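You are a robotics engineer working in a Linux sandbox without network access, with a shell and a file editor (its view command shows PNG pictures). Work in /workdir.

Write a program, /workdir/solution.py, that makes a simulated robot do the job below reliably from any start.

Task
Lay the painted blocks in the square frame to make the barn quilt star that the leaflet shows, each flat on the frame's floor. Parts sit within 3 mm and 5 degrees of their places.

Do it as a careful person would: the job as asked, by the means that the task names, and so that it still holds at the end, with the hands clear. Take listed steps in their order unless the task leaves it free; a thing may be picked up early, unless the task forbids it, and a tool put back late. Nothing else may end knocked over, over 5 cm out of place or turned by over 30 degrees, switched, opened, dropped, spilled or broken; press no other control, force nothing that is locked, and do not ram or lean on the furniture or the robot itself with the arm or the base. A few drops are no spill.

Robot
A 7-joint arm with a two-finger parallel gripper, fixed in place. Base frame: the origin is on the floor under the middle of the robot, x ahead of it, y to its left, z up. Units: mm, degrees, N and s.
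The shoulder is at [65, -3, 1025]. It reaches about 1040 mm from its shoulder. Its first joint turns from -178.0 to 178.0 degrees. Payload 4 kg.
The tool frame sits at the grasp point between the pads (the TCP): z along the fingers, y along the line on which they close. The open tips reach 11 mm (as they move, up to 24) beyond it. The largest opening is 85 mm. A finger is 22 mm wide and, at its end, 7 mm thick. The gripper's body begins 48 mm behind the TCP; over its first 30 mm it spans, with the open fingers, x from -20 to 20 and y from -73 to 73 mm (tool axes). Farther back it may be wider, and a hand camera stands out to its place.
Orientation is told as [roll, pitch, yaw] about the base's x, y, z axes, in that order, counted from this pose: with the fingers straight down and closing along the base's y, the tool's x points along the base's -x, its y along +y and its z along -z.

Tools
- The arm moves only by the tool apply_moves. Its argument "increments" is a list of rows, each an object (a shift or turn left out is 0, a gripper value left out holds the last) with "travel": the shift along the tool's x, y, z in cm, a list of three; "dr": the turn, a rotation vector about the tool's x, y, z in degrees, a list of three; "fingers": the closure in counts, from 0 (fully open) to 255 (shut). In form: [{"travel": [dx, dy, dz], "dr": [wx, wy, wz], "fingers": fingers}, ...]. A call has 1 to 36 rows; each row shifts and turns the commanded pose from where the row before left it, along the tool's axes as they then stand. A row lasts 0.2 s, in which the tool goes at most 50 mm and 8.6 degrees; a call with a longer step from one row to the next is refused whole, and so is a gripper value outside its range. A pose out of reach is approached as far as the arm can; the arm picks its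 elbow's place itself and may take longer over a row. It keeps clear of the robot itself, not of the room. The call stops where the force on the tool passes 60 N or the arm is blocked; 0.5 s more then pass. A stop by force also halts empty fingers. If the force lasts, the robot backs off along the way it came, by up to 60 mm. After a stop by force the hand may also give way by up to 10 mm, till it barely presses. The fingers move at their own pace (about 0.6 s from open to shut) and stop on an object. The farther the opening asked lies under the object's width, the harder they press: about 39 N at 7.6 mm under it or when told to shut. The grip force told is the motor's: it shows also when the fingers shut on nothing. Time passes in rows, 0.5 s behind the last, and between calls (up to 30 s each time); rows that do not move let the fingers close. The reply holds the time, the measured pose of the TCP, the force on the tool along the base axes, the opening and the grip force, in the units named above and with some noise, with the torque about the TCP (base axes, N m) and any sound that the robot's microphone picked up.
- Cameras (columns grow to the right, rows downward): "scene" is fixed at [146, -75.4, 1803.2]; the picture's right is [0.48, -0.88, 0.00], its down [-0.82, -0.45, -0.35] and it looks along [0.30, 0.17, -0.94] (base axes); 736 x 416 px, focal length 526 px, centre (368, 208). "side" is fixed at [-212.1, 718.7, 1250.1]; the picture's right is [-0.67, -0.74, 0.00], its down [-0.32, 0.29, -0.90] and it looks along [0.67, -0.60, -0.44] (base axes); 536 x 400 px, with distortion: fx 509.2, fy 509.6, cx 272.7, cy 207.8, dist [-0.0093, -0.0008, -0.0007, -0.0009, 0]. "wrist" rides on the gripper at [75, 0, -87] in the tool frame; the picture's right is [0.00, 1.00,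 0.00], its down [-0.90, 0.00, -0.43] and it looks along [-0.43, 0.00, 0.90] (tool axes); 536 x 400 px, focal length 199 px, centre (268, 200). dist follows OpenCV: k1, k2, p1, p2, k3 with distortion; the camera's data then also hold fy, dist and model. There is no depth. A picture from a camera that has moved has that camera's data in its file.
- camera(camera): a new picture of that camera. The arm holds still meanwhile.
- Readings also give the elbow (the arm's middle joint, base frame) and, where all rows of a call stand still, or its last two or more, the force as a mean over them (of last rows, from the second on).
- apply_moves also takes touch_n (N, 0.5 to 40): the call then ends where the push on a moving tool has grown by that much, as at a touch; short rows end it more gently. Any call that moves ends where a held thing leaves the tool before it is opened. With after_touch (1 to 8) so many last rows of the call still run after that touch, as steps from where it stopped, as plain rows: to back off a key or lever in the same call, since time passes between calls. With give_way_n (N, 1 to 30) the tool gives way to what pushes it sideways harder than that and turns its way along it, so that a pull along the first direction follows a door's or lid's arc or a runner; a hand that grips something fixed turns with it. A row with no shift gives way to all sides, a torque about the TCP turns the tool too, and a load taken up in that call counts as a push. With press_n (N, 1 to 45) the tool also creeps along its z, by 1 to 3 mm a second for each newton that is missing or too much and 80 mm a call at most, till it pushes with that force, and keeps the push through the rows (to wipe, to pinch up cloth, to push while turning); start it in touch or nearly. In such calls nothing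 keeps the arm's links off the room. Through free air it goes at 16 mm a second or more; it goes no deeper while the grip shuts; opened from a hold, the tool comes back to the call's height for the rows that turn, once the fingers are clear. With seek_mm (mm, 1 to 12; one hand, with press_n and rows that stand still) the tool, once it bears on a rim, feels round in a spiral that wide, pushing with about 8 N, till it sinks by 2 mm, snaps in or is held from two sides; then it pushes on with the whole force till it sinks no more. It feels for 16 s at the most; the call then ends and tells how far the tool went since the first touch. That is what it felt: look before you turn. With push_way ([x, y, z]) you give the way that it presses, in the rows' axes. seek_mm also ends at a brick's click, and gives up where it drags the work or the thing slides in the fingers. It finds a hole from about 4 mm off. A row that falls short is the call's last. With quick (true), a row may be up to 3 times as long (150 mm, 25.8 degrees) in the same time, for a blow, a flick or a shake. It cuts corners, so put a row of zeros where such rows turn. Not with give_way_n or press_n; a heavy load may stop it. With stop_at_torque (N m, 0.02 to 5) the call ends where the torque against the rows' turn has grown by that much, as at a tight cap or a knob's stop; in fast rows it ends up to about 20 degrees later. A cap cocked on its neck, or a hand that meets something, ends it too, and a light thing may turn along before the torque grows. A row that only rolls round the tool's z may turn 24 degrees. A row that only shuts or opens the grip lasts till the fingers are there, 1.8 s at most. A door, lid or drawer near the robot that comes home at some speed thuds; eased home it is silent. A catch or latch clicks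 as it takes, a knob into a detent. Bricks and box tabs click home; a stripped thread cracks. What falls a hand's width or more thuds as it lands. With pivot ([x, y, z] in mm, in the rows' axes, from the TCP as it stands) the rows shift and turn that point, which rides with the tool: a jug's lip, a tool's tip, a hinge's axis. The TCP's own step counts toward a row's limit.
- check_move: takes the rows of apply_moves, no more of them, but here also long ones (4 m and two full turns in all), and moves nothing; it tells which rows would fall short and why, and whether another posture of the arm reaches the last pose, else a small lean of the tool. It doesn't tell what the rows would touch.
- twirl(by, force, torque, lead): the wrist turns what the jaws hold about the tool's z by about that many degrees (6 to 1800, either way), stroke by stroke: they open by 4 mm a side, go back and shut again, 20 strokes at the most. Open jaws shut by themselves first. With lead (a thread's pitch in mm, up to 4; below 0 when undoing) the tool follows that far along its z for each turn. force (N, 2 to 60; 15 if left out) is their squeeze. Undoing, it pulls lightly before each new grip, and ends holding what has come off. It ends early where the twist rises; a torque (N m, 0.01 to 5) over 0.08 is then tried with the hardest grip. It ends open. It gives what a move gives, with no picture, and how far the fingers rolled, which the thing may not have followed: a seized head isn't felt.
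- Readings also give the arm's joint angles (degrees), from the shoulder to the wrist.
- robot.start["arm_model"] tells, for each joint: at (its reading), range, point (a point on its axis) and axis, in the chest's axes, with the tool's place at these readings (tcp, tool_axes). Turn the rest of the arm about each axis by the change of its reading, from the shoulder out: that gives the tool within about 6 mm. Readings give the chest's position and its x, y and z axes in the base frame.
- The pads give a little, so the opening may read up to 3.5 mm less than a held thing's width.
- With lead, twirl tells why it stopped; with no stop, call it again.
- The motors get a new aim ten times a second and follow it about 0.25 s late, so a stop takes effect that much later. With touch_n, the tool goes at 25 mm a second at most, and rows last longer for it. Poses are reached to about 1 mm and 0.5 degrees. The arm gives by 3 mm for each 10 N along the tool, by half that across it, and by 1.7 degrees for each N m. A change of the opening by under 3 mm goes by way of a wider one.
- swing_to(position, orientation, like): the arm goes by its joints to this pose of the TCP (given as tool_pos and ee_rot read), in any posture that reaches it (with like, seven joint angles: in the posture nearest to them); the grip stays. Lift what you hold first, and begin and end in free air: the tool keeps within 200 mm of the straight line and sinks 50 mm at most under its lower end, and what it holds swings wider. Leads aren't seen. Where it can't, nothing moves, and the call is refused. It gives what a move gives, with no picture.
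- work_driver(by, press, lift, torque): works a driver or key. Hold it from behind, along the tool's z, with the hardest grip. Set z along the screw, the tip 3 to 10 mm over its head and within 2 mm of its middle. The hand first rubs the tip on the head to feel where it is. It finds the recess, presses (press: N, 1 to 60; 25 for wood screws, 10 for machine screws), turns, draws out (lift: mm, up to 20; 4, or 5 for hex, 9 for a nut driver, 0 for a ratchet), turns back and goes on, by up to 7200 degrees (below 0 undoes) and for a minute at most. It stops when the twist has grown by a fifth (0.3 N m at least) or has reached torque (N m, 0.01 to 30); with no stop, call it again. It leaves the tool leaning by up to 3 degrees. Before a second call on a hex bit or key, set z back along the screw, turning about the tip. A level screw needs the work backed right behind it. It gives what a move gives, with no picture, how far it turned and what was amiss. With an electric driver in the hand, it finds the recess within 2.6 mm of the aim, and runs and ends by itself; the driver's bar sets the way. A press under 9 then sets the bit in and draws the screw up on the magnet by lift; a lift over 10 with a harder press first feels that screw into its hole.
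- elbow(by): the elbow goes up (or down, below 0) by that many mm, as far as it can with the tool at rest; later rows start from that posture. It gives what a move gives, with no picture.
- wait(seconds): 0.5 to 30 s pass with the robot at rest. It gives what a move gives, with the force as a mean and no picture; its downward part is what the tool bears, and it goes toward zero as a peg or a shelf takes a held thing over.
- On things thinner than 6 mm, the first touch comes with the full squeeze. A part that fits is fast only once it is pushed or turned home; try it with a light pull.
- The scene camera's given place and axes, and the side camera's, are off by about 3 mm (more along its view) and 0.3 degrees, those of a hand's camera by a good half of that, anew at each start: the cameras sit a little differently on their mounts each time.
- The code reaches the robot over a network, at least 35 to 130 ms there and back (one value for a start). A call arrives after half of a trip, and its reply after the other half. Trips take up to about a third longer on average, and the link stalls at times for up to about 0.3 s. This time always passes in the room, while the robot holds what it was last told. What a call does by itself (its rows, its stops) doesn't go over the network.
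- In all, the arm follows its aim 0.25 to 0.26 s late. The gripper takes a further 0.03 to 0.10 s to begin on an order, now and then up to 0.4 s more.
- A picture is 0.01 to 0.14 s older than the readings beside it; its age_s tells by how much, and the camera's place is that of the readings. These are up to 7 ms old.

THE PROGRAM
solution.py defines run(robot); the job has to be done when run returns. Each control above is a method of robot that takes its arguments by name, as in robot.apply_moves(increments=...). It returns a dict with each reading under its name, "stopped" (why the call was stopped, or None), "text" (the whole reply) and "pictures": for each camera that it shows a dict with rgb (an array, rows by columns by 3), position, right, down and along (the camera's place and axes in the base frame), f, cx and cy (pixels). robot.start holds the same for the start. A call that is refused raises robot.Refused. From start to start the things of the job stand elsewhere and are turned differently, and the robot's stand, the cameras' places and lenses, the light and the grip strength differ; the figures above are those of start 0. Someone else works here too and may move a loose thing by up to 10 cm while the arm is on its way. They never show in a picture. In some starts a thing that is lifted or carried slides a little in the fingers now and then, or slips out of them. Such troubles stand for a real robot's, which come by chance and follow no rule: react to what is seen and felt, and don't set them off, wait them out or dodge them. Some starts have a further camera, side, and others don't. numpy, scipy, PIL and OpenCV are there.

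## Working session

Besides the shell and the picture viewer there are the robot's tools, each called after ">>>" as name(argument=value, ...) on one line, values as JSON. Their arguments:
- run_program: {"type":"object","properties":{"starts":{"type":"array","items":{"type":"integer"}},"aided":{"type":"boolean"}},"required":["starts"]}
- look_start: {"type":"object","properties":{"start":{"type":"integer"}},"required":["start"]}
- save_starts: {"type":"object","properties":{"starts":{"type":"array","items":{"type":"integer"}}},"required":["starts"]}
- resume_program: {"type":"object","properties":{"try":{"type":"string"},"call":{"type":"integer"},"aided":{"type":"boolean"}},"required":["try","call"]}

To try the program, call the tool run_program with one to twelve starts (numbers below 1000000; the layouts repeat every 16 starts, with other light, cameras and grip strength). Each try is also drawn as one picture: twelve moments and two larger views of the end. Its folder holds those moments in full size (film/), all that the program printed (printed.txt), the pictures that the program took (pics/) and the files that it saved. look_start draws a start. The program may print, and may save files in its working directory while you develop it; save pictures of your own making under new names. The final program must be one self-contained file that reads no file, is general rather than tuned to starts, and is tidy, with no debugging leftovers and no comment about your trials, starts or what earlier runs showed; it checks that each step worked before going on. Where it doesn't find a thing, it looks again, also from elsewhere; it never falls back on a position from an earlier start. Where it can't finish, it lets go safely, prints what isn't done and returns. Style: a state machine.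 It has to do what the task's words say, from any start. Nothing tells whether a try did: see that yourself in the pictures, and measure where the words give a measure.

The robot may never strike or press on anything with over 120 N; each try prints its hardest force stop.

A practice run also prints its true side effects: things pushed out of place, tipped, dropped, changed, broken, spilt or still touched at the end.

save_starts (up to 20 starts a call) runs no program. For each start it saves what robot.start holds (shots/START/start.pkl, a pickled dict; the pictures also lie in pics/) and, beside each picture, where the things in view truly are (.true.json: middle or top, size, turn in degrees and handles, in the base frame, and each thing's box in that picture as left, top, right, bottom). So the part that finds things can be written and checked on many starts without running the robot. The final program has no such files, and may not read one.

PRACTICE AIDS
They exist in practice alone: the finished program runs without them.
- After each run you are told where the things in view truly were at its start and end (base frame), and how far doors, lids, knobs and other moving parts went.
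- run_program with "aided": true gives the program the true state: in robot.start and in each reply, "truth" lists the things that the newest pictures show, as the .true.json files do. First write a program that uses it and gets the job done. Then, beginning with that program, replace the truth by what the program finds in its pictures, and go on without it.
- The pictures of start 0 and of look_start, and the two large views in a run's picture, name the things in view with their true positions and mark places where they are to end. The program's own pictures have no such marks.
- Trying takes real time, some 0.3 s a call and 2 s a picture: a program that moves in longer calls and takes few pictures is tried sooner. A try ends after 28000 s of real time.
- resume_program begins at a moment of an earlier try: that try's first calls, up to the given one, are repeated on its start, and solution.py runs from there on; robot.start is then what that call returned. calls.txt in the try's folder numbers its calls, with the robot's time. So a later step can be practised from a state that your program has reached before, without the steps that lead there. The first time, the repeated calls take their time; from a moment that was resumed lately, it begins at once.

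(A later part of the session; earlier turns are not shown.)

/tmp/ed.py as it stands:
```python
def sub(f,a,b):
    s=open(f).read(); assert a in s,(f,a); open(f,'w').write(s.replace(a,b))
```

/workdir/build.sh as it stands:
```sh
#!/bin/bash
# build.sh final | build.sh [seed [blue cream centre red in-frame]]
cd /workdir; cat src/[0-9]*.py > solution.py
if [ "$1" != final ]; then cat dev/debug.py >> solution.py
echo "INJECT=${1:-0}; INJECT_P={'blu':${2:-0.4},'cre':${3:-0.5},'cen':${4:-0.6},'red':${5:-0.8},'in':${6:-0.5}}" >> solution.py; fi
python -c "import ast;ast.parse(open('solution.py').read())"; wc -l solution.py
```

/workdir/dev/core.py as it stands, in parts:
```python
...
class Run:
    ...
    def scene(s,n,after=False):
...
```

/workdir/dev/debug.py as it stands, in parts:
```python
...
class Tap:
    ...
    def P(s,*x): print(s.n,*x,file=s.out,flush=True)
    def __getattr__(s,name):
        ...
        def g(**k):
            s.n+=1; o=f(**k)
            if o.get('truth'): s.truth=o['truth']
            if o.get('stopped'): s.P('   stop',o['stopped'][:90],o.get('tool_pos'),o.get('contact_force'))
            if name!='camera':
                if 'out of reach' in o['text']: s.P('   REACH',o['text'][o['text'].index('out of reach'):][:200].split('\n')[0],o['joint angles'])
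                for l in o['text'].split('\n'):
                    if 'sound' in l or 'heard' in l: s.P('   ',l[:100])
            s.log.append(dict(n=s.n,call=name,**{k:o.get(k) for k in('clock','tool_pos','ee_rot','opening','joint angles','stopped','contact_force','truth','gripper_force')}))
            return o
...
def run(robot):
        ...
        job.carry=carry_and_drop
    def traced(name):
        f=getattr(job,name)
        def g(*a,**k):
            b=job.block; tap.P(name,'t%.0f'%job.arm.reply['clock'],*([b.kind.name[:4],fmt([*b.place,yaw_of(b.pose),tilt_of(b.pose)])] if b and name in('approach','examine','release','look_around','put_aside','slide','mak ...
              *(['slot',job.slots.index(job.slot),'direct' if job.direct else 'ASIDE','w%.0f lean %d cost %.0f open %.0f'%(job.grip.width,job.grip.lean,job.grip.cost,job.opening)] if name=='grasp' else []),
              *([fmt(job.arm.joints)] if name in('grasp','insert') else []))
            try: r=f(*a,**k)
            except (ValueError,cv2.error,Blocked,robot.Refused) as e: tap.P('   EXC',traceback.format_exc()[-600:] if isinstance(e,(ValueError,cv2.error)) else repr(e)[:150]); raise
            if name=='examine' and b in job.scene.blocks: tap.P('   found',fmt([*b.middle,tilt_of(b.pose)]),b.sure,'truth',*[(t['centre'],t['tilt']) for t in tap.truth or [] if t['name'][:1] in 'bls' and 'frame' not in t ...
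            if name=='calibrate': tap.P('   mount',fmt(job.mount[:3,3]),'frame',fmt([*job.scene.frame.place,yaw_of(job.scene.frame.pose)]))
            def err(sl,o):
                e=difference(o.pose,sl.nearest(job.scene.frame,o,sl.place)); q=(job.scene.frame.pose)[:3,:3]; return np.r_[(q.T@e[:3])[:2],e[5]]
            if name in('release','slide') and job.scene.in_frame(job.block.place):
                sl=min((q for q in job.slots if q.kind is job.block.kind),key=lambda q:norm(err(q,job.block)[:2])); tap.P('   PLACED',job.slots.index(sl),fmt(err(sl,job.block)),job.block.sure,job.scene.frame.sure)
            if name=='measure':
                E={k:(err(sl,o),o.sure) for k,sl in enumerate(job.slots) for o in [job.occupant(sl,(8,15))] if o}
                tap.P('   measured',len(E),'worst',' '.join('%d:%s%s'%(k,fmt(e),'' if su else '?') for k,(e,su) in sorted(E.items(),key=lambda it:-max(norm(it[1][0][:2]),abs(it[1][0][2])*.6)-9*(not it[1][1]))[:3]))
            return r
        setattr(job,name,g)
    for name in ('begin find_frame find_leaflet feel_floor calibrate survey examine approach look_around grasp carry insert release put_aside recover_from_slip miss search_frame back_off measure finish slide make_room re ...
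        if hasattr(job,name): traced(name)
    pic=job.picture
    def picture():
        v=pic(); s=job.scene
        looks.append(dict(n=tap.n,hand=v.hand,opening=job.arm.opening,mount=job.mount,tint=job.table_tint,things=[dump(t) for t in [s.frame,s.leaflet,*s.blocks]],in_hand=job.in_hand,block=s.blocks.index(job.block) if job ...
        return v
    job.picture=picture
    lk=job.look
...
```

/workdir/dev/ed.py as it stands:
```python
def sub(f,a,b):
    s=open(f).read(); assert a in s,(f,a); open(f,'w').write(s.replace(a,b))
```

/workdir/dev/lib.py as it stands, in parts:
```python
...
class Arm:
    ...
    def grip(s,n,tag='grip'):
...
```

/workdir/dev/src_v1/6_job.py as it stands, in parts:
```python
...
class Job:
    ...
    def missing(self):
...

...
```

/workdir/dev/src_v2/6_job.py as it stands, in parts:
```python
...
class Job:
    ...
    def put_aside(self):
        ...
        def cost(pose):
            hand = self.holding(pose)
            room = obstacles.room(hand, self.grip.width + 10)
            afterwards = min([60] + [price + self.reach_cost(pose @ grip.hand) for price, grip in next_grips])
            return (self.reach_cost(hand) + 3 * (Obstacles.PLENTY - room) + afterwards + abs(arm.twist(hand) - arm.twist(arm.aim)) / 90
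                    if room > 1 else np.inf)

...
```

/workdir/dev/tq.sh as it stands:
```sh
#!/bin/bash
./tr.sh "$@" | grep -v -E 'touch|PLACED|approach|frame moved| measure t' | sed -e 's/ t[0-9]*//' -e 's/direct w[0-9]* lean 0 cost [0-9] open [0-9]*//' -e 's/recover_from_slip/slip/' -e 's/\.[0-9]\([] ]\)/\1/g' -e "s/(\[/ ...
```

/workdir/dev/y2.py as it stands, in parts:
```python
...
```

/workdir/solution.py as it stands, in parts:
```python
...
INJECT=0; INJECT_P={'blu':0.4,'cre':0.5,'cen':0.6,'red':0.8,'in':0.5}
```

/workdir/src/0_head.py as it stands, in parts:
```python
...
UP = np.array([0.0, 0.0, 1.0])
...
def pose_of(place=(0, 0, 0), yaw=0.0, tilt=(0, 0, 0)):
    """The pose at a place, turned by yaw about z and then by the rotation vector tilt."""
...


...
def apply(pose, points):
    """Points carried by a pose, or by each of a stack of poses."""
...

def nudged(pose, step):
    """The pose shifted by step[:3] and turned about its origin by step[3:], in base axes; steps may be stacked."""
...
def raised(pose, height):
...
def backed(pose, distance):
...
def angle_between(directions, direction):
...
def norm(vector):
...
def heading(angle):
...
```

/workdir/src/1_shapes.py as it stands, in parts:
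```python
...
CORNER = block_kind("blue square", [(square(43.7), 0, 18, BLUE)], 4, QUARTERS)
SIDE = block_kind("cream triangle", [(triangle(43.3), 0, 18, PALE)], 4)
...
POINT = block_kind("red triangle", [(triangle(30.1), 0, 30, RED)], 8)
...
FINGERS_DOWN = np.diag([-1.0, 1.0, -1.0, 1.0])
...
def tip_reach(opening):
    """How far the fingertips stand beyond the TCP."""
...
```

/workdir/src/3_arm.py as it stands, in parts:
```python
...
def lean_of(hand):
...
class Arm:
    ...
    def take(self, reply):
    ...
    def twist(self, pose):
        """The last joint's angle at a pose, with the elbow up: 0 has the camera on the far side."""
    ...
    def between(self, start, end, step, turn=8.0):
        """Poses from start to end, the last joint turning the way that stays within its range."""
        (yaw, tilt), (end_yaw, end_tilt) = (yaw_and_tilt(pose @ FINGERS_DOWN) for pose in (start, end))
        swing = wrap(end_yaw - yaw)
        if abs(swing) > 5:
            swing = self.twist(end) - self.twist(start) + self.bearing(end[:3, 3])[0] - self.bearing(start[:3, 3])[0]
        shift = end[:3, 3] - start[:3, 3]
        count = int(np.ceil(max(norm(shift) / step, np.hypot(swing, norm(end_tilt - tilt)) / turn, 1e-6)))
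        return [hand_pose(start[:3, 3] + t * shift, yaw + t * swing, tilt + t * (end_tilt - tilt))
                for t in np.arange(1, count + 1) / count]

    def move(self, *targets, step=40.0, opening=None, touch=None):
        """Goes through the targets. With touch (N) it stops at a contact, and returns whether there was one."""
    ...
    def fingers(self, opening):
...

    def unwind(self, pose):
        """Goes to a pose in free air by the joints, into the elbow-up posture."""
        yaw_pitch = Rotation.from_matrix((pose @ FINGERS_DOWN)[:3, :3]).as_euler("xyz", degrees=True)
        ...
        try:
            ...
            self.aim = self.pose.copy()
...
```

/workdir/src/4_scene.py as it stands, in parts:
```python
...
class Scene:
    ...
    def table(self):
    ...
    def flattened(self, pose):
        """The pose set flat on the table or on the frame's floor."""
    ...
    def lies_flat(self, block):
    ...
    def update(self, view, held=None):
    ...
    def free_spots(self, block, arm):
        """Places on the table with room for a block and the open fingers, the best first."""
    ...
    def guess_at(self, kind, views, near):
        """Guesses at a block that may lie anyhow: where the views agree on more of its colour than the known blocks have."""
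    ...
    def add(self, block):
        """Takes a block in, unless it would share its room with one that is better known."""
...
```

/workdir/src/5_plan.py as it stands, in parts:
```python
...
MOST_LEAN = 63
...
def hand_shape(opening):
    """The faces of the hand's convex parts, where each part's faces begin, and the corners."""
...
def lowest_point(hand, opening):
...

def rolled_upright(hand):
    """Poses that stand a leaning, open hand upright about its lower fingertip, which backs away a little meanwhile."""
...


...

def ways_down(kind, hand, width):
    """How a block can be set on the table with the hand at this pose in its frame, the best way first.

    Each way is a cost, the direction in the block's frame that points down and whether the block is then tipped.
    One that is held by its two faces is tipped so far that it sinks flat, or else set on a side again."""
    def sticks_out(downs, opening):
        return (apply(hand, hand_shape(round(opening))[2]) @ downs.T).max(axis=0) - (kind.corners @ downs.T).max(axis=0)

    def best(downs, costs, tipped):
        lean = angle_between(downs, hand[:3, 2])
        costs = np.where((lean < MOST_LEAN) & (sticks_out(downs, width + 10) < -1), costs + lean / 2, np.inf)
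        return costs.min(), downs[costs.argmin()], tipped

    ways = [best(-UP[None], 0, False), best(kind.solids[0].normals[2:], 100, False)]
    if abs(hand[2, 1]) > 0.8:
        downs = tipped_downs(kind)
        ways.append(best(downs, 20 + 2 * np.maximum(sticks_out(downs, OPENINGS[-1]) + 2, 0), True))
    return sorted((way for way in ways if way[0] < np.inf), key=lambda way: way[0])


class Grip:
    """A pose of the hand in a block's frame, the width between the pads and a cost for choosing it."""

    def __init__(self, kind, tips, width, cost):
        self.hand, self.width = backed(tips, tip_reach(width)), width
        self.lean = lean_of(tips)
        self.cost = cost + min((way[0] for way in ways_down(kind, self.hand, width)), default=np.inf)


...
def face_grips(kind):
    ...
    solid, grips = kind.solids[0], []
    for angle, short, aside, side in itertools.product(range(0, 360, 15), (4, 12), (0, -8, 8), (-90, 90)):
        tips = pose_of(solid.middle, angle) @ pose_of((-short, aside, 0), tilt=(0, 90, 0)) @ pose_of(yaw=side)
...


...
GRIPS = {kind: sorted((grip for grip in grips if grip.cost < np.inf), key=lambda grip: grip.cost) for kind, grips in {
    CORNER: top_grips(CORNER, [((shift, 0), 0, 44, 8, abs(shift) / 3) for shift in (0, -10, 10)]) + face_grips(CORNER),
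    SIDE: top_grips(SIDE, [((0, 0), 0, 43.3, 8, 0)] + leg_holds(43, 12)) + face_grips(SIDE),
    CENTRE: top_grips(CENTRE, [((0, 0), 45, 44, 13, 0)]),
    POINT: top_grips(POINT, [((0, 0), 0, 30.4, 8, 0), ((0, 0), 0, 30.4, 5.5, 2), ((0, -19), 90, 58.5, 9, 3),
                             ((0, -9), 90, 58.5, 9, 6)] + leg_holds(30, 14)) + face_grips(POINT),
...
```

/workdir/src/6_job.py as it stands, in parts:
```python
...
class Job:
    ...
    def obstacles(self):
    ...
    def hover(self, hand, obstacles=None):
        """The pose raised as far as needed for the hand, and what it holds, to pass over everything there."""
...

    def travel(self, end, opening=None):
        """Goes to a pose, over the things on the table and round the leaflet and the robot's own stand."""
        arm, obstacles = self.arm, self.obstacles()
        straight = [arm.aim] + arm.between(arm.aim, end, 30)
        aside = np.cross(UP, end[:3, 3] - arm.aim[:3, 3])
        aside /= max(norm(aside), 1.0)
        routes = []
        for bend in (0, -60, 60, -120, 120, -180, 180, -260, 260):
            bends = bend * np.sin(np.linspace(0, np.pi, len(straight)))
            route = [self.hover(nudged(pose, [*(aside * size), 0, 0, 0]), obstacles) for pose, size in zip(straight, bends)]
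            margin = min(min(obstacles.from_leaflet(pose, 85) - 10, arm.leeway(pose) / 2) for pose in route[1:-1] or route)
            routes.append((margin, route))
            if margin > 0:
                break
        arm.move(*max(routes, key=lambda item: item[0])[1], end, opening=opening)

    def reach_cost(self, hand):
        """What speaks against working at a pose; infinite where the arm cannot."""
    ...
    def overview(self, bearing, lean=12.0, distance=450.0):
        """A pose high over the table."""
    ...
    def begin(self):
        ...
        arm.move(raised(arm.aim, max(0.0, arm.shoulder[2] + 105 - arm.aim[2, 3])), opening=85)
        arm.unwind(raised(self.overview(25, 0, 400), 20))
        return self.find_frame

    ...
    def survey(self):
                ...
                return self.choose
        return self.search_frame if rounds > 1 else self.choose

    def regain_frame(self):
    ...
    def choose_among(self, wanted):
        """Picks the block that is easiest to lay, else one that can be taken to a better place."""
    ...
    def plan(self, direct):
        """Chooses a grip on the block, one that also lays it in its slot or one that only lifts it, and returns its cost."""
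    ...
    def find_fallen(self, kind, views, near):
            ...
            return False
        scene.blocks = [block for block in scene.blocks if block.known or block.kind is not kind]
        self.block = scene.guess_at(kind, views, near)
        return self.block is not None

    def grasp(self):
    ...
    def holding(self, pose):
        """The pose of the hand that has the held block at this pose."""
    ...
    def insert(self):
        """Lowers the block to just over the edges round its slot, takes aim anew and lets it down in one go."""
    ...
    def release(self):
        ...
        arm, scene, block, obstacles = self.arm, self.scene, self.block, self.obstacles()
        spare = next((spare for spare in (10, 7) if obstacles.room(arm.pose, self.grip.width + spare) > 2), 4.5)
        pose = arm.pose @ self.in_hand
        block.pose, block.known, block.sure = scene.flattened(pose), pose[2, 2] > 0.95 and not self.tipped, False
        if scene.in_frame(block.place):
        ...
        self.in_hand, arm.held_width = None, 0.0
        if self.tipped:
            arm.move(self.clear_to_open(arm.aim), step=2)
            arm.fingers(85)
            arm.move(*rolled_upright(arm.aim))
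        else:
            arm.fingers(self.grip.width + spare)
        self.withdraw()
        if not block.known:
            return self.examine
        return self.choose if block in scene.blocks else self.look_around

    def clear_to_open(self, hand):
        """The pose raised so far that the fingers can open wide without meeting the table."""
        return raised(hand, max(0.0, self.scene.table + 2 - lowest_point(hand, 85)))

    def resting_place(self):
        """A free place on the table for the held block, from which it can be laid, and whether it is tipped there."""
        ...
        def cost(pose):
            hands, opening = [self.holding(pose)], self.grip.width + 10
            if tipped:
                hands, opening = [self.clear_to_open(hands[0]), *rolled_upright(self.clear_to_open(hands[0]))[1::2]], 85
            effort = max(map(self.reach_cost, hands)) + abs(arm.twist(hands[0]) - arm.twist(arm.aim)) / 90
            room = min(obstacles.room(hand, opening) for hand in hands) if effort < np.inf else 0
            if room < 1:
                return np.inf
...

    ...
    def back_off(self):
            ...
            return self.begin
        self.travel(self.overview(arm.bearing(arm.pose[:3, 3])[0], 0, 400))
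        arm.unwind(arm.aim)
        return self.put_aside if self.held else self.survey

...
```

```bash
cd /workdir; python - <<'E'
import sys; sys.path.insert(0,'dev')
from ed import sub
import re
p='src/5_plan.py'; s=open(p).read()
a=s.index('def rolled_upright'); b=s.index('class Grip:')
s=s[:a]+'''def ways_down(kind, hand, width):
    """How a block can be set on the table with the hand at this pose in its frame, the best way first.

    Each way is a cost, the direction in the block's frame that points down and whether the block is then tipped.
    One that is held by its two faces is tipped onto an edge, so that it sinks flat, or else set on a side again."""
    def best(downs, costs, tipped):
        lean = angle_between(downs, hand[:3, 2])
        spare = (kind.corners @ downs.T).max(axis=0) - (apply(hand, hand_shape(round(width + 7))[2]) @ downs.T).max(axis=0)
        costs = np.where((lean < MOST_LEAN) & (spare > 0.5), costs + lean / 2, np.inf)
        return costs.min(), downs[costs.argmin()], tipped

    sides = kind.solids[0].normals[2:]
    ways = [best(-UP[None], 0, False), best(sides, 80, False)]
    askew = angle_between(sides, hand[:3, 2])
    if abs(hand[2, 1]) > 0.9 and askew.min() < 25:
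        tilts = np.arange(32, 47, 2)
        downs = np.outer(np.sin(np.radians(tilts)), sides[askew.argmin()]) - np.outer(np.cos(np.radians(tilts)), UP)
        ways.append(best(downs, tilts - 20 + askew.min(), True))
    return sorted((way for way in ways if way[0] < np.inf), key=lambda way: way[0])


def drawn_away(hand):
    """A leaning hand drawn back on a level: its upper pad lays a tipped block flat as the lower one leaves it."""
    way = hand[:3, 2] * [1, 1, 0]
    return nudged(hand, [*(-32 * way / norm(way)), 0, 0, 0])


'''+s[b:]
open(p,'w').write(s)
sub(p,'itertools.product(range(0, 360, 15), (4, 12), (0, -8, 8), (-90, 90))','itertools.product(range(0, 360, 15), (6, 11), (0, -10, 10), (-90, 90))')
j='src/6_job.py'
sub(j,'''        if self.tipped:
            arm.move(self.clear_to_open(arm.aim), step=2)
            arm.fingers(85)
            arm.move(*rolled_upright(arm.aim))
        else:
            arm.fingers(self.grip.width + spare)
''','''        arm.fingers(self.grip.width + spare)
        if self.tipped:
            arm.move(drawn_away(arm.aim), step=2.5)
''')
sub(j,'''        spare = next((spare for spare in (10, 7) if obstacles.room(arm.pose, self.grip.width + spare) > 2), 4.5)
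''','''        spare = next((spare for spare in (10, 7) if obstacles.room(arm.pose, self.grip.width + spare) > 2), 4.5)
        spare = 7 if self.tipped else spare
''')
sub(j,'''    def clear_to_open(self, hand):
        """The pose raised so far that the fingers can open wide without meeting the table."""
        return raised(hand, max(0.0, self.scene.table + 2 - lowest_point(hand, 85)))

''','')
sub(j,'''            hands, opening = [self.holding(pose)], self.grip.width + 10
            if tipped:
                hands, opening = [self.clear_to_open(hands[0]), *rolled_upright(self.clear_to_open(hands[0]))[1::2]], 85
            effort = max(map(self.reach_cost, hands)) + abs(arm.twist(hands[0]) - arm.twist(arm.aim)) / 90
            room = min(obstacles.room(hand, opening) for hand in hands) if effort < np.inf else 0
''','''            hand = self.holding(pose)
            hands = [raised(hand, 2), raised(drawn_away(hand), 2)] if tipped else [hand]
            effort = max(map(self.reach_cost, hands)) + abs(arm.twist(hand) - arm.twist(arm.aim)) / 90
            room = min(obstacles.room(hand, self.grip.width + 7) for hand in hands) if effort < np.inf else 0
''')
sub(j,'''        return self.search_frame if rounds > 1 else self.choose
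''','''        guesses = [block for block in scene.blocks if not block.known and block.kind in scene.missing()]
        return self.search_frame if rounds % 2 == 0 and not guesses or rounds % 4 == 0 else self.choose
''')
sub(j,'''        scene.blocks = [block for block in scene.blocks if block.known or block.kind is not kind]
        self.block = scene.guess_at(kind, views, near)
        return self.block is not None
''','''        guesses = [block for block in scene.blocks if not block.known and block.kind is kind]
        scene.blocks = [block for block in scene.blocks if block not in guesses]
        self.block = scene.guess_at(kind, views, near)
        scene.blocks += [] if self.block else guesses
        return self.block is not None
''')
a='src/3_arm.py'
sub(a,'np.hypot(swing, norm(end_tilt - tilt)) / turn','(abs(swing) + norm(end_tilt - tilt)) / turn')
E
cd dev; python y2.py; python - <<'E'
from core import *
for k in (POINT,SIDE,CORNER):
    print(k.name,len(GRIPS[k]))
    seen=set()
    for g in GRIPS[k]:
        if g.lean>80 and abs(g.hand[2,1])>.9:
            w=ways_down(k,g.hand,g.width)[0]
            tips=apply(g.hand,[0,0,tip_reach(g.width)])
            key=(*np.round(g.hand[:2,2],2),*np.round(tips[:2]))
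            if w[2] and key not in seen and g.hand[0,2]>-.01 and angle_between(k.solids[0].normals[2:],g.hand[:3,2]).min()<5: seen.add(key); print('  ',np.round(g.hand[:2,2],2),np.round(tips[:2]),'cost %.0f'%g.cost,'T %.0f'%angle_between(w[1],-UP))
E
```

```text
016_start107 1072 red triangle [569. 166. 750.] tilt 90 cost 48 0.2s
   w 30.0 lean in block 90 hand lean 1 gcost 47 open 42.0 [(42, True), (80, False)]
red triangle 220
   [-0. -1.] [0. 1.] cost 47 T 40
   [0.71 0.71] [-11.  -2.] cost 47 T 34
   [0.71 0.71] [-15.  -6.] cost 48 T 32
cream triangle 256
   [0.71 0.71] [ -4. -11.] cost 43 T 32
   [-0. -1.] [ 0. -1.] cost 44 T 34
   [-0. -1.] [0. 4.] cost 45 T 32
   [0.71 0.71] [-11.  -4.] cost 46 T 32
   [-0. -1.] [-10.  -1.] cost 47 T 34
   [-0. -1.] [10. -1.] cost 47 T 34
   [0.71 0.71] [-15.  -8.] cost 48 T 32
blue square 500
   [1. 0.] [-6.  0.] cost 43 T 32
   [0. 1.] [-0. -6.] cost 43 T 32
   [-0. -1.] [-0.  6.] cost 43 T 32
   [1. 0.] [-11.   0.] cost 45 T 32
   [0. 1.] [ -0. -11.] cost 45 T 32
   [-0. -1.] [ 0. 11.] cost 45 T 32
   [1. 0.] [ -6. -10.] cost 46 T 32
   [1. 0.] [-6. 10.] cost 46 T 32
   [0. 1.] [10. -6.] cost 46 T 32
   [0. 1.] [-10.  -6.] cost 46 T 32
   [-0. -1.] [-10.   6.] cost 46 T 32
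   [-0. -1.] [10.  6.] cost 46 T 32
   [1. 0.] [-11. -10.] cost 48 T 32
   [1. 0.] [-11.  10.] cost 48 T 32
   [0. 1.] [ 10. -11.] cost 48 T 32
   [0. 1.] [-10. -11.] cost 48 T 32
   [-0. -1.] [-10.  11.] cost 48 T 32
   [-0. -1.] [10. 11.] cost 48 T 32Traceback (most recent call last):
  File "/workdir/dev/y2.py", line 13, in <module>
    print('   rest',p[:3,3].round(0),'tilt %.0f'%tilt_of(p),tip,'hand lean %.0f'%lean_of(H),'lift to open %.1f'%(j.clear_to_open(H)-H)[2,3],'%.1fs'%(time.time()-t))
                                                                                                                 ^^^^^^^^^^^^^^^
AttributeError: 'Job' object has no attribute 'clear_to_open'
```

```bash
cd /workdir; python - <<'E'
import sys; sys.path.insert(0,'dev')
from ed import sub
a='src/3_arm.py'; s=open(a).read(); i=s.index('    def unwind(')
s=s[:i]+'''    def contorted(self):
        """Whether the hand stands upright with the elbow or the wrist far from its usual posture."""
        return lean_of(self.aim) < 25 and (abs(self.joints[2]) > 75 or abs(self.joints[4]) > 100)

    def unwind(self, poses):
        """Goes by the joints, and into the elbow-up posture, to the first of these poses in free air that allows it."""
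        for pose in poses:
            angles = Rotation.from_matrix((pose @ FINGERS_DOWN)[:3, :3]).as_euler("xyz", degrees=True)
            like = np.array([self.bearing(pose[:3, 3])[0], 20, 0, 80, 0, 80, self.twist(pose)])
            with contextlib.suppress(self.robot.Refused):
                self.take(self.robot.swing_to(position=pose[:3, 3].tolist(), orientation=angles.tolist(), like=like.tolist()))
                self.aim = self.pose.copy()
                return
'''
open(a,'w').write(s)
j='src/6_job.py'
sub(j,'''    def travel(self, end, opening=None):
        """Goes to a pose, over''','''    def travel(self, end, opening=None):
        if self.arm.contorted():
            self.straighten()
        self.fly(end, opening)

    def straighten(self):
        """Takes the hand high up and brings the arm back into its usual posture."""
        arm = self.arm
        bearing = arm.bearing(arm.pose[:3, 3])[0]
        self.fly(raised(self.overview(bearing, 0, 400), 30))
        arm.unwind(raised(self.overview(bearing + aside, 0, distance), 30)
                   for aside in (0, -20, 20, -40, 40) for distance in (400, 340, 460))

    def fly(self, end, opening=None):
        """Goes to a pose, over''')
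sub(j,'arm.unwind(raised(self.overview(25, 0, 400), 20))','arm.unwind([raised(self.overview(25, 0, 400), 20)])')
sub(j,'''        self.travel(self.overview(arm.bearing(arm.pose[:3, 3])[0], 0, 400))
        arm.unwind(arm.aim)
        return self.put_aside if self.held else self.survey''','''        self.straighten()
        return self.put_aside if self.held else self.choose''')
d='dev/debug.py'
sub(d,"            s.n+=1; o=f(**k)\n","""            s.n+=1
            try: o=f(**k)
            except s.Refused as e: s.P('   REFUSED',name,str(e)[:200]); raise
""")
sub(d,"    def traced(name):","""    if DRILL:
        rng=np.random.default_rng(DRILL); st=dict(k=0,drop=False); aside=job.put_aside; job.slot=job.slots[-1]
        def choose():
            sc=job.scene; loose=[b for b in sc.blocks if not (b.sure and sc.lies_flat(b))]
            if loose: return job.choose_among(loose)
            if sc.missing(): return job.survey
            if st['k']>=12: return job.finish
            kind=(POINT,POINT,SIDE,POINT,POINT,CORNER)[st['k']%6]; c=[b for b in sc.blocks if b.kind is kind]; job.block=c[rng.integers(len(c))]
            job.setbacks.clear(); st['drop']=True
            return job.approach if job.plan(False)<np.inf else choose
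        def put_aside():
            if not st['drop']: return aside()
            st['drop']=False; st['k']+=1; b=job.block; arm=job.arm; ob=job.obstacles()
            for _ in range(200):
                h=nudged(arm.aim,[0,0,0,*(60*heading(rng.uniform(0,360)))]); h[2,3]=job.scene.table+55
                if job.reach_cost(h)<np.inf and ob.room(h,60)>3: break
            else: return aside()
            job.travel(job.hover(h)); arm.move(h); tap.P('   INJECT',b.kind.name[:4]); arm.held_width=0; arm.fingers(70); arm.move(backed(h,30)); raise Slipped
        job.choose=choose; job.put_aside=put_aside
    def traced(name):""")
sub(d,"*(['slot',job.slots.index(job.slot)","*(['slot',job.slots.index(job.slot)") if False else None
sub(d,"slide make_room regain_frame","slide make_room straighten regain_frame")
sub('build.sh','echo "INJECT=','echo "DRILL=${DRILL:-0}; INJECT=')
E
cat > dev/tz.sh <<'E'
#!/bin/bash
# very compact trace
./tq.sh "$@" | sed -e 's/[0-9]* \(lost\|new\) [a-z]* *\[[-0-9 ]*\]\( False\| True\)\? | //g' -e 's/stop stopped in row [0-9]*:he held thing[^|]*| [0-9]* slip/SLIP/g' -e 's/Trueruth/T/g; s/\(put_aside\|release\|look_around\|examine\) \([a-z]*\) *\[[-0-9 ]*\]/\1/g; s/ open [0-9]*//'
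E
chmod +x dev/tz.sh; DRILL=1 ./build.sh
```

```text
1982 solution.py
```

>>> run_program(starts=[2], aided=true)

```text
start 2: the program ran to its end; ended at 704 s after 324 calls; force stops 0; side effects: quilt point on the floor; picture: runs/018_start2/film.png
truly, at the start (base frame, mm): square quilt frame middle [478.0, 50.0, 757.0], turned -90.0 degrees; blue square block middle [582.0, -178.0, 749.0], turned 155.0 degrees; large cream triangle middle [412.0, -291.0, 749.0], turned -21.0 degrees; small red triangle middle [669.0, -296.0, 755.0], turned -47.0 degrees; small red triangle middle [306.0, -59.0, 755.0], turned -2.0 degrees; blue square block middle [507.0, 344.0, 749.0], turned -70.0 degrees; large cream triangle middle [486.0, -157.0, 749.0], turned -79.0 degrees; small red triangle middle [573.0, -361.0, 755.0], turned 115.0 degrees; small red triangle middle [304.0, 80.0, 755.0], turned 85.0 degrees; blue square block middle [593.0, 300.0, 749.0], turned 175.0 degrees; large cream triangle middle [387.0, 445.0, 749.0], turned 34.0 degrees; small red triangle middle [631.0, 173.0, 755.0], turned 71.0 degrees; small red triangle middle [674.0, 325.0, 755.0], turned 18.0 degrees; blue square block middle [307.0, 315.0, 749.0], turned 85.0 degrees; large cream triangle middle [416.0, 266.0, 749.0], turned -65.0 degrees; small red triangle middle [289.0, 218.0, 755.0], turned -56.0 degrees
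truly, at the end (base frame, mm): square quilt frame middle [478.0, 50.0, 757.0], turned -90.0 degrees; blue square block middle [582.0, -178.0, 749.0], turned 155.0 degrees; large cream triangle middle [412.0, -291.0, 749.0], turned -21.0 degrees; small red triangle middle [669.0, -296.0, 755.0], turned -47.0 degrees; small red triangle middle [306.0, -59.0, 755.0], turned -2.0 degrees; blue square block middle [507.0, 344.0, 749.0], turned -70.0 degrees; large cream triangle middle [486.0, -157.0, 749.0], turned -79.0 degrees; small red triangle middle [573.0, -361.0, 755.0], turned 115.0 degrees; small red triangle middle [304.0, 80.0, 755.0], turned 85.0 degrees; blue square block middle [593.0, 300.0, 749.0], turned 175.0 degrees; large cream triangle middle [387.0, 445.0, 749.0], turned 34.0 degrees; small red triangle middle [631.0, 173.0, 755.0], turned 71.0 degrees; small red triangle middle [674.0, 325.0, 755.0], turned 18.0 degrees; blue square block middle [307.0, 315.0, 749.0], turned 85.0 degrees; large cream triangle middle [416.0, 266.0, 749.0], turned -65.0 degrees; small red triangle middle [24.0, 254.0, 11.0], turned 170.0 degrees
Not finished (too many searches of the table). Not in place: 4 x blue square, 4 x cream triangle, 1 x centre block, 8 x red triangle.
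```

```bash
cd /workdir; python - <<'E'
import sys; sys.path.insert(0,'dev')
from ed import sub
d='dev/debug.py'
sub(d,"h[2,3]=job.scene.table+55\n","h[2,3]=job.scene.table+48; h[:2,3]=spots[rng.integers(min(len(spots),25))]\n")
sub(d,"ob=job.obstacles()\n","ob=job.obstacles(); spots=job.scene.free_spots(b,arm)\n")
E
DRILL=1 ./build.sh
```

```text
1982 solution.py
```

>>> run_program(starts=[2], aided=true)

```text
start 2: the program ran to its end; ended at 981 s after 487 calls; force stops 0; side effects: none; picture: runs/019_start2/film.png
truly, at the start (base frame, mm): square quilt frame middle [478.0, 50.0, 757.0], turned -90.0 degrees; blue square block middle [582.0, -178.0, 749.0], turned 155.0 degrees; large cream triangle middle [412.0, -291.0, 749.0], turned -21.0 degrees; small red triangle middle [669.0, -296.0, 755.0], turned -47.0 degrees; small red triangle middle [306.0, -59.0, 755.0], turned -2.0 degrees; blue square block middle [507.0, 344.0, 749.0], turned -70.0 degrees; large cream triangle middle [486.0, -157.0, 749.0], turned -79.0 degrees; small red triangle middle [573.0, -361.0, 755.0], turned 115.0 degrees; small red triangle middle [304.0, 80.0, 755.0], turned 85.0 degrees; blue square block middle [593.0, 300.0, 749.0], turned 175.0 degrees; large cream triangle middle [387.0, 445.0, 749.0], turned 34.0 degrees; small red triangle middle [631.0, 173.0, 755.0], turned 71.0 degrees; small red triangle middle [674.0, 325.0, 755.0], turned 18.0 degrees; blue square block middle [307.0, 315.0, 749.0], turned 85.0 degrees; large cream triangle middle [416.0, 266.0, 749.0], turned -65.0 degrees; small red triangle middle [289.0, 218.0, 755.0], turned -56.0 degrees
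truly, at the end (base frame, mm): square quilt frame middle [478.0, 50.0, 757.0], turned -90.0 degrees; blue square block middle [625.0, -323.0, 749.0], turned 142.0 degrees; large cream triangle middle [412.0, -291.0, 749.0], turned -21.0 degrees; small red triangle middle [489.0, -127.0, 755.0], turned -46.0 degrees; small red triangle middle [359.0, -426.0, 755.0], turned 93.0 degrees; blue square block middle [507.0, 344.0, 749.0], turned -70.0 degrees; large cream triangle middle [426.0, -422.0, 749.0], turned -57.0 degrees; small red triangle middle [518.0, -381.0, 755.0], turned 158.0 degrees; small red triangle middle [630.0, -103.0, 755.0], turned 74.0 degrees; blue square block middle [593.0, 300.0, 749.0], turned 175.0 degrees; large cream triangle middle [387.0, 445.0, 749.0], turned 34.0 degrees; small red triangle middle [561.0, -123.0, 755.0], turned 71.0 degrees; small red triangle middle [674.0, 325.0, 755.0], turned 18.0 degrees; blue square block middle [307.0, 315.0, 749.0], turned 85.0 degrees; large cream triangle middle [326.0, 503.0, 749.0], turned -69.0 degrees; small red triangle middle [360.0, 602.0, 755.0], turned -69.0 degrees
The star is laid.
```

```bash
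cd /workdir/dev; ./tz.sh 019_start2 | cut -c1-420
```

```text
0 begin | 2 find_frame | 4 find_leaflet | 6 feel_floor | 12 calibrate | 24 mount [76 0 -86] frame [478 49 740 0] | 24 survey | 32 grasp slot 16 ASIDE w30 lean 0 cost 0 | 
42 put_aside | 44 INJECT red  | 46 slip | 49 look_around | 55 examine | 63 found [363 572 755 0] T [363, 573, 755], 0) | 65 grasp slot 16 ASIDE w30 lean 0 cost 0 | 
72 put_aside | 74 INJECT red  | 76 slip | 79 look_around | 85 examine | 93 found [360 602 755 0] T [360, 602, 755], 0) | 96 grasp slot 16 ASIDE w43 lean 0 cost 0 | 
105 put_aside | 107 INJECT crea | 109 slip | 112 look_around | 118 examine | 126 found [409 -493 761 89] T [410, -493, 762], 90) | 128 grasp slot 16 ASIDE w18 lean 90 cost 44 | 
136 put_aside | 138 SLID [13 -2 10 2 11 5] | 140 release | 145 examine | 153 found [426 -422 749 0] T [426, -422, 749], 0) | 155 look_around | 161 examine | 169 found [545 202 755 0] T | 171 grasp slot 16 ASIDE w30 lean 7 cost 4 | 
181 put_aside | 183 INJECT red  | 185 slip | 188 look_around | 194 examine | 202 found [322 -382 750 90] T [322, -383, 751], 90) | 204 grasp slot 16 ASIDE w30 lean 90 cost 47 | 
213 put_aside | 217 release | 222 examine | 230 found [324 -437 755 0] T [325, -438, 755], 0) | 232 grasp slot 16 ASIDE w30 lean 0 cost 0 | 
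240 put_aside | 242 INJECT red  | 244 slip | 247 look_around | 253 examine | 261 found [517 -381 755 0] T [518, -381, 755], 0) | 263 grasp slot 16 ASIDE w44 lean 0 cost 0 | 
272 put_aside | 274 INJECT blue | 276 slip | 279 look_around | 285 examine | 293 found [456 -264 749 0] T [456, -264, 749], 0) | 295 grasp slot 16 ASIDE w58 lean 0 cost 3 | 
305 put_aside | 307 INJECT red  | 309 slip | 312 look_around | 318 examine | 326 found [629 -102 755 0] T [630, -103, 755], 0) | 328 grasp slot 16 ASIDE w30 lean 0 cost 0 | 
337 put_aside | 339 INJECT red  | 341 slip | 344 look_around | 350 examine | 358 found [560 -123 755 0] T [561, -123, 755], 0) | 360 grasp slot 16 ASIDE w43 lean 0 cost 0 | 
369 put_aside | 371 INJECT crea | 373 slip | 376 look_around | 382 examine | 390 found [326 502 749 0] T [326, 503, 749], 0) | 392 grasp slot 16 ASIDE w30 lean 0 cost 0 | 
401 put_aside | 403 INJECT red  | 405 slip | 408 look_around | 414 examine | 422 found [489 -126 755 0] T [489, -127, 755], 0) | 424 grasp slot 16 ASIDE w30 lean 0 cost 0 | 
431 put_aside | 433 INJECT red  | 435 slip | 438 look_around | 444 examine | 452 found [358 -426 755 0] T [359, -426, 755], 0) | 454 grasp slot 16 ASIDE w44 lean 0 cost 0 | 
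463 put_aside | 465 INJECT blue | 467 slip | 470 look_around | 474 straighten | 478 examine | 486 found [624 -323 749 0] T [625, -323, 749], 0) | 486 finish | 487 end steps=108 reach a block=15 blockshat sl=12 examinations o=15 blocks set asi=2 real 935 | 
```

```bash
cd /workdir; python - <<'E'
import sys; sys.path.insert(0,'dev')
from ed import sub
d='dev/debug.py'
sub(d,"st['k']>=12","st['k']>=9")
sub(d,"kind=(POINT,POINT,SIDE,POINT,POINT,CORNER)[st['k']%6]","kind=POINT")
sub(d,"job.setbacks.clear(); st['drop']=True","job.setbacks.clear(); st['drop']=True; job.setbacks.update({g:20 for g in GRIPS[POINT] if g.width<50})")
sub(d,"st['drop']=False; st['k']+=1;","st['drop']=False; job.setbacks.clear(); st['k']+=1;")
sub(d,"h=nudged(arm.aim,[0,0,0,*(60*heading(rng.uniform(0,360)))]); h[2,3]=job.scene.table+48; h[:2,3]=spots[rng.integers(min(len(spots),25))]",
 "h=job.holding(pose_of([*spots[rng.integers(min(len(spots),25))],job.scene.table+17],rng.uniform(0,360))@pose_of(tilt=(52,0,0)))")
sub(d,"ob.room(h,60)>3","ob.room(h,70)>2")
sub(d,"arm.fingers(70); arm.move(backed(h,30)); raise Slipped","arm.fingers(70); arm.move(backed(h,40)); b.known=b.sure=False; b.pose=job.scene.flattened(h@job.in_hand); job.in_hand=None; return job.examine")
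E
DRILL=2 ./build.sh
```

```text
1982 solution.py
```

>>> run_program(starts=[4], aided=true)

```text
start 4: the program ran to its end; ended at 571 s after 323 calls; force stops 0; side effects: none; picture: runs/020_start4/film.png
truly, at the start (base frame, mm): square quilt frame middle [446.0, 64.0, 757.0], turned -86.0 degrees; blue square block middle [324.0, -376.0, 749.0], turned 68.0 degrees; large cream triangle middle [684.0, -248.0, 749.0], turned 80.0 degrees; small red triangle middle [451.0, -177.0, 755.0], turned 175.0 degrees; small red triangle middle [628.0, 110.0, 755.0], turned -107.0 degrees; blue square block middle [323.0, 585.0, 749.0], turned -164.0 degrees; large cream triangle middle [373.0, -276.0, 749.0], turned 95.0 degrees; small red triangle middle [516.0, -290.0, 755.0], turned 178.0 degrees; small red triangle middle [574.0, -126.0, 755.0], turned 129.0 degrees; blue square block middle [298.0, 283.0, 749.0], turned 116.0 degrees; large cream triangle middle [667.0, 457.0, 749.0], turned -155.0 degrees; small red triangle middle [665.0, 347.0, 755.0], turned -52.0 degrees; small red triangle middle [397.0, 440.0, 755.0], turned -116.0 degrees; blue square block middle [280.0, 106.0, 749.0], turned 98.0 degrees; large cream triangle middle [478.0, 261.0, 749.0], turned -112.0 degrees; small red triangle middle [388.0, 291.0, 755.0], turned -81.0 degrees
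truly, at the end (base frame, mm): square quilt frame middle [487.0, 30.0, 757.0], turned -86.0 degrees; blue square block middle [324.0, -376.0, 749.0], turned 68.0 degrees; large cream triangle middle [684.0, -248.0, 749.0], turned 80.0 degrees; small red triangle middle [554.0, -360.0, 755.0], turned 76.0 degrees; small red triangle middle [478.0, -405.0, 755.0], turned -44.0 degrees; blue square block middle [323.0, 585.0, 749.0], turned -164.0 degrees; large cream triangle middle [373.0, -276.0, 749.0], turned 95.0 degrees; small red triangle middle [516.0, -290.0, 755.0], turned 178.0 degrees; small red triangle middle [574.0, -126.0, 755.0], turned 129.0 degrees; blue square block middle [298.0, 283.0, 749.0], turned 116.0 degrees; large cream triangle middle [667.0, 457.0, 749.0], turned -155.0 degrees; small red triangle middle [575.0, 258.0, 755.0], turned -45.0 degrees; small red triangle middle [397.0, 440.0, 755.0], turned -116.0 degrees; blue square block middle [280.0, 106.0, 749.0], turned 98.0 degrees; large cream triangle middle [478.0, 261.0, 749.0], turned -112.0 degrees; small red triangle middle [398.0, 343.0, 755.0], turned 45.0 degrees
The star is laid.
```

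```bash
cd /workdir/dev; ./tz.sh 020_start4 | cut -c1-420
```

```text
0 begin | 2 find_frame | 4 find_leaflet | 6 feel_floor | 12 calibrate | 24 mount [74 0 -84] frame [487 29 740 4] | 24 survey | 32 grasp slot 16 ASIDE w58 lean 0 cost 3 | 
40 put_aside | 44 release | 50 grasp slot 16 ASIDE w58 lean 0 cost 3 | 
60 put_aside | 62 INJECT red  | 64 examine | 72 found [577 282 754 89] T [578, 283, 755], 90) | 74 grasp slot 16 ASIDE w30 lean 90 cost 47 | 
82 put_aside | 86 release | 91 examine | 99 found [575 257 755 0] T [575, 258, 755], 180) | 101 grasp slot 16 ASIDE w58 lean 0 cost 3 | 
109 put_aside | 111 INJECT red  | 113 examine | 121 found [469 419 754 90] T [469, 419, 755], 90) | 123 grasp slot 16 ASIDE w30 lean 90 cost 47 | 
132 put_aside | 136 release | 141 examine | 149 found [398 343 755 0] T [398, 343, 755], 0) | 151 grasp slot 16 ASIDE w58 lean 0 cost 3 | 
160 put_aside | 164 release | 170 grasp slot 16 ASIDE w58 lean 0 cost 3 | 
178 put_aside | 182 release | 188 grasp slot 16 ASIDE w58 lean 0 cost 3 | 
195 put_aside | 199 release | 205 grasp slot 16 ASIDE w58 lean 0 cost 3 | 
214 put_aside | 218 release | 224 grasp slot 16 ASIDE w58 lean 0 cost 6 | 
232 put_aside | 234 INJECT red  | 236 examine | 244 found [462 -404 754 90] T [463, -404, 755], 90) | 246 grasp slot 16 ASIDE w30 lean 90 cost 47 | 
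254 put_aside | 258 release | 263 examine | 271 found [477 -405 755 0] T [478, -405, 755], 180) | 273 grasp slot 16 ASIDE w58 lean 0 cost 3 | 
283 put_aside | 285 INJECT red  | 287 examine | 295 found [575 -359 754 89] T [576, -359, 755], 90) | 297 grasp slot 16 ASIDE w30 lean 90 cost 47 | 
305 put_aside | 309 release | 314 examine | 322 found [553 -359 755 0] T [554, -360, 755], 0) | 322 finish | 323 end steps=77 reach a block=13 blocks set asi=9 examinations o=8 real 529 | 
```

```bash
cd /workdir; ./build.sh 2 0.25 0.25 0.4 0.5 0.6
```

```text
1982 solution.py
```

>>> run_program(starts=[102,107,113,120], aided=true)

```text
start 102: the program ran to its end; ended at 1723 s after 956 calls; force stops 0; side effects: none; picture: runs/021_start102/film.png
truly, at the start (base frame, mm): square quilt frame middle [402.0, 57.0, 757.0], turned -88.0 degrees; blue square block middle [328.0, -276.0, 749.0], turned -99.0 degrees; large cream triangle middle [551.0, -349.0, 749.0], turned -128.0 degrees; small red triangle middle [567.0, -185.0, 755.0], turned 95.0 degrees; small red triangle middle [592.0, 102.0, 755.0], turned -62.0 degrees; blue square block middle [661.0, 323.0, 749.0], turned -158.0 degrees; large cream triangle middle [455.0, -107.0, 749.0], turned 0.0 degrees; small red triangle middle [662.0, 28.0, 755.0], turned 107.0 degrees; small red triangle middle [352.0, -383.0, 755.0], turned -123.0 degrees; blue square block middle [374.0, 248.0, 749.0], turned 28.0 degrees; large cream triangle middle [527.0, 246.0, 749.0], turned -164.0 degrees; small red triangle middle [468.0, 563.0, 755.0], turned -29.0 degrees; small red triangle middle [627.0, 416.0, 755.0], turned -43.0 degrees; blue square block middle [362.0, 493.0, 749.0], turned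 112.0 degrees; large cream triangle middle [395.0, 404.0, 749.0], turned -45.0 degrees; small red triangle middle [533.0, 431.0, 755.0], turned -119.0 degrees
truly, at the end (base frame, mm): square quilt frame middle [402.0, 57.0, 757.0], turned -88.0 degrees; blue square block middle [333.0, 122.0, 776.0], turned -88.0 degrees; large cream triangle middle [334.0, 55.0, 776.0], turned -88.0 degrees; small red triangle middle [435.0, 115.0, 782.0], turned -133.0 degrees; small red triangle middle [457.0, 92.0, 782.0], turned 48.0 degrees; blue square block middle [337.0, -14.0, 776.0], turned 92.0 degrees; large cream triangle middle [471.0, 59.0, 776.0], turned 91.0 degrees; small red triangle middle [371.0, -1.0, 782.0], turned 47.0 degrees; small red triangle middle [345.0, 21.0, 782.0], turned -133.0 degrees; blue square block middle [468.0, 127.0, 776.0], turned 2.0 degrees; large cream triangle middle [400.0, 125.0, 776.0], turned -178.0 degrees; small red triangle middle [437.0, 0.0, 782.0], turned -43.0 degrees; small red triangle middle [344.0, 88.0, 782.0], turned -43.0 degrees; blue square block middle [472.0, -9.0, 776.0], turned 92.0 degrees; large cream triangle middle [403.0, -12.0, 776.0], turned -178.0 degrees; small red triangle middle [367.0, 112.0, 782.0], turned 137.0 degrees
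The star is laid.

start 107: the program ran to its end; ended at 2212 s after 1162 calls; force stops 0; side effects: none; picture: runs/021_start107/film.png
truly, at the start (base frame, mm): square quilt frame middle [515.0, -14.0, 757.0], turned -91.0 degrees; blue square block middle [579.0, -165.0, 749.0], turned -92.0 degrees; large cream triangle middle [427.0, -478.0, 749.0], turned 136.0 degrees; small red triangle middle [631.0, -317.0, 755.0], turned 128.0 degrees; small red triangle middle [337.0, -345.0, 755.0], turned 173.0 degrees; blue square block middle [393.0, 521.0, 749.0], turned -76.0 degrees; large cream triangle middle [483.0, -214.0, 749.0], turned -81.0 degrees; small red triangle middle [523.0, -418.0, 755.0], turned -1.0 degrees; small red triangle middle [515.0, -320.0, 755.0], turned -65.0 degrees; blue square block middle [335.0, 133.0, 749.0], turned -163.0 degrees; large cream triangle middle [335.0, 385.0, 749.0], turned -2.0 degrees; small red triangle middle [684.0, 359.0, 755.0], turned 81.0 degrees; small red triangle middle [547.0, 145.0, 755.0], turned -32.0 degrees; blue square block middle [358.0, 213.0, 749.0], turned -126.0 degrees; large cream triangle middle [449.0, 191.0, 749.0], turned 76.0 degrees; small red triangle middle [568.0, 344.0, 755.0], turned -180.0 degrees
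truly, at the end (base frame, mm): square quilt frame middle [515.0, -14.0, 757.0], turned -91.0 degrees; blue square block middle [449.0, 56.0, 776.0], turned -1.0 degrees; large cream triangle middle [584.0, -15.0, 776.0], turned 89.0 degrees; small red triangle middle [459.0, 22.0, 782.0], turned -46.0 degrees; small red triangle middle [550.0, 43.0, 782.0], turned 44.0 degrees; blue square block middle [582.0, -83.0, 776.0], turned -91.0 degrees; large cream triangle middle [517.0, 55.0, 776.0], turned 179.0 degrees; small red triangle middle [480.0, -70.0, 782.0], turned 45.0 degrees; small red triangle middle [483.0, 44.0, 782.0], turned 134.0 degrees; blue square block middle [446.0, -80.0, 776.0], turned 89.0 degrees; large cream triangle middle [447.0, -12.0, 776.0], turned -91.0 degrees; small red triangle middle [548.0, -71.0, 782.0], turned -48.0 degrees; small red triangle middle [572.0, -48.0, 782.0], turned -46.0 degrees; blue square block middle [584.0, 53.0, 776.0], turned -1.0 degrees; large cream triangle middle [514.0, -82.0, 776.0], turned -1.0 degrees; small red triangle middle [458.0, -47.0, 782.0], turned -136.0 degrees
The star is laid.

start 113: the program ran to its end; ended at 1296 s after 792 calls; force stops 0; side effects: none; picture: runs/021_start113/film.png
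truly, at the start (base frame, mm): square quilt frame middle [524.0, 12.0, 757.0], turned -99.0 degrees; blue square block middle [313.0, -315.0, 749.0], turned -5.0 degrees; large cream triangle middle [405.0, -496.0, 749.0], turned 131.0 degrees; small red triangle middle [567.0, -278.0, 755.0], turned 109.0 degrees; small red triangle middle [620.0, -385.0, 755.0], turned 110.0 degrees; blue square block middle [334.0, 173.0, 749.0], turned -5.0 degrees; large cream triangle middle [481.0, -190.0, 749.0], turned -107.0 degrees; small red triangle middle [601.0, -160.0, 755.0], turned -9.0 degrees; small red triangle middle [445.0, -362.0, 755.0], turned 109.0 degrees; blue square block middle [427.0, 271.0, 749.0], turned -84.0 degrees; large cream triangle middle [323.0, 322.0, 749.0], turned 134.0 degrees; small red triangle middle [780.0, 329.0, 755.0], turned 86.0 degrees; small red triangle middle [536.0, 199.0, 755.0], turned -47.0 degrees; blue square block middle [420.0, 379.0, 749.0], turned 177.0 degrees; large cream triangle middle [319.0, -89.0, 749.0], turned -37.0 degrees; small red triangle middle [328.0, 446.0, 755.0], turned -57.0 degrees
truly, at the end (base frame, mm): square quilt frame middle [524.0, 12.0, 757.0], turned -99.0 degrees; blue square block middle [602.0, 69.0, 776.0], turned -9.0 degrees; large cream triangle middle [592.0, 0.0, 776.0], turned 81.0 degrees; small red triangle middle [567.0, 63.0, 782.0], turned 37.0 degrees; small red triangle middle [550.0, -49.0, 782.0], turned -53.0 degrees; blue square block middle [468.0, 90.0, 776.0], turned -9.0 degrees; large cream triangle middle [535.0, 80.0, 776.0], turned 171.0 degrees; small red triangle middle [473.0, 55.0, 782.0], turned -54.0 degrees; small red triangle middle [464.0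, -13.0, 782.0], turned -144.0 degrees; blue square block middle [447.0, -45.0, 776.0], turned -99.0 degrees; large cream triangle middle [514.0, -55.0, 776.0], turned -9.0 degrees; small red triangle middle [587.0, 36.0, 782.0], turned 36.0 degrees; small red triangle middle [500.0, 74.0, 782.0], turned 127.0 degrees; blue square block middle [581.0, -65.0, 776.0], turned 171.0 degrees; large cream triangle middle [457.0, 22.0, 776.0], turned -99.0 degrees; small red triangle middle [575.0, -29.0, 782.0], turned 126.0 degrees
The star is laid.

start 120: the program ran to its end; ended at 1801 s after 983 calls; force stops 0; side effects: quilt point on the floor; picture: runs/021_start120/film.png
truly, at the start (base frame, mm): square quilt frame middle [479.0, 392.0, 757.0], turned 47.0 degrees; blue square block middle [589.0, -4.0, 749.0], turned -147.0 degrees; large cream triangle middle [650.0, 143.0, 749.0], turned 121.0 degrees; small red triangle middle [391.0, 152.0, 755.0], turned 117.0 degrees; small red triangle middle [693.0, 242.0, 755.0], turned -103.0 degrees; blue square block middle [158.0, 451.0, 749.0], turned 107.0 degrees; large cream triangle middle [746.0, 328.0, 749.0], turned -51.0 degrees; small red triangle middle [600.0, 229.0, 755.0], turned -36.0 degrees; small red triangle middle [676.0, 405.0, 755.0], turned 142.0 degrees; blue square block middle [158.0, 714.0, 749.0], turned -96.0 degrees; large cream triangle middle [123.0, 550.0, 749.0], turned 32.0 degrees; small red triangle middle [213.0, 779.0, 755.0], turned -79.0 degrees; small red triangle middle [286.0, 692.0, 755.0], turned -96.0 degrees; blue square block middle [352.0, 261.0, 749.0], turned -171.0 degrees; large cream triangle middle [350.0, 583.0, 749.0], turned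 -4.0 degrees; small red triangle middle [269.0, 421.0, 755.0], turned 95.0 degrees
truly, at the end (base frame, mm): square quilt frame middle [479.0, 392.0, 757.0], turned 47.0 degrees; blue square block middle [482.0, 296.0, 776.0], turned -133.0 degrees; large cream triangle middle [526.0, 441.0, 776.0], turned 137.0 degrees; small red triangle middle [415.0, 373.0, 782.0], turned 1.0 degrees; small red triangle middle [464.0, 327.0, 782.0], turned -88.0 degrees; blue square block middle [383.0, 389.0, 776.0], turned 47.0 degrees; large cream triangle middle [529.0, 345.0, 776.0], turned 47.0 degrees; small red triangle middle [493.0, 457.0, 782.0], turned 92.0 degrees; small red triangle middle [414.0, 407.0, 782.0], turned -177.0 degrees; blue square block middle [575.0, 395.0, 776.0], turned -134.0 degrees; large cream triangle middle [429.0, 439.0, 776.0], turned -133.0 degrees; small red triangle middle [543.0, 378.0, 782.0], turned -177.0 degrees; small red triangle middle [496.0, 328.0, 782.0], turned 92.0 degrees; blue square block middle [475.0, 488.0, 776.0], turned -133.0 degrees; large cream triangle middle [432.0, 342.0, 776.0], turned 137.0 degrees; small red triangle middle [460.0, 455.0, 782.0], turned -88.0 degrees
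Not finished (too many searches of the table). Not in place: 1 x red triangle.
```

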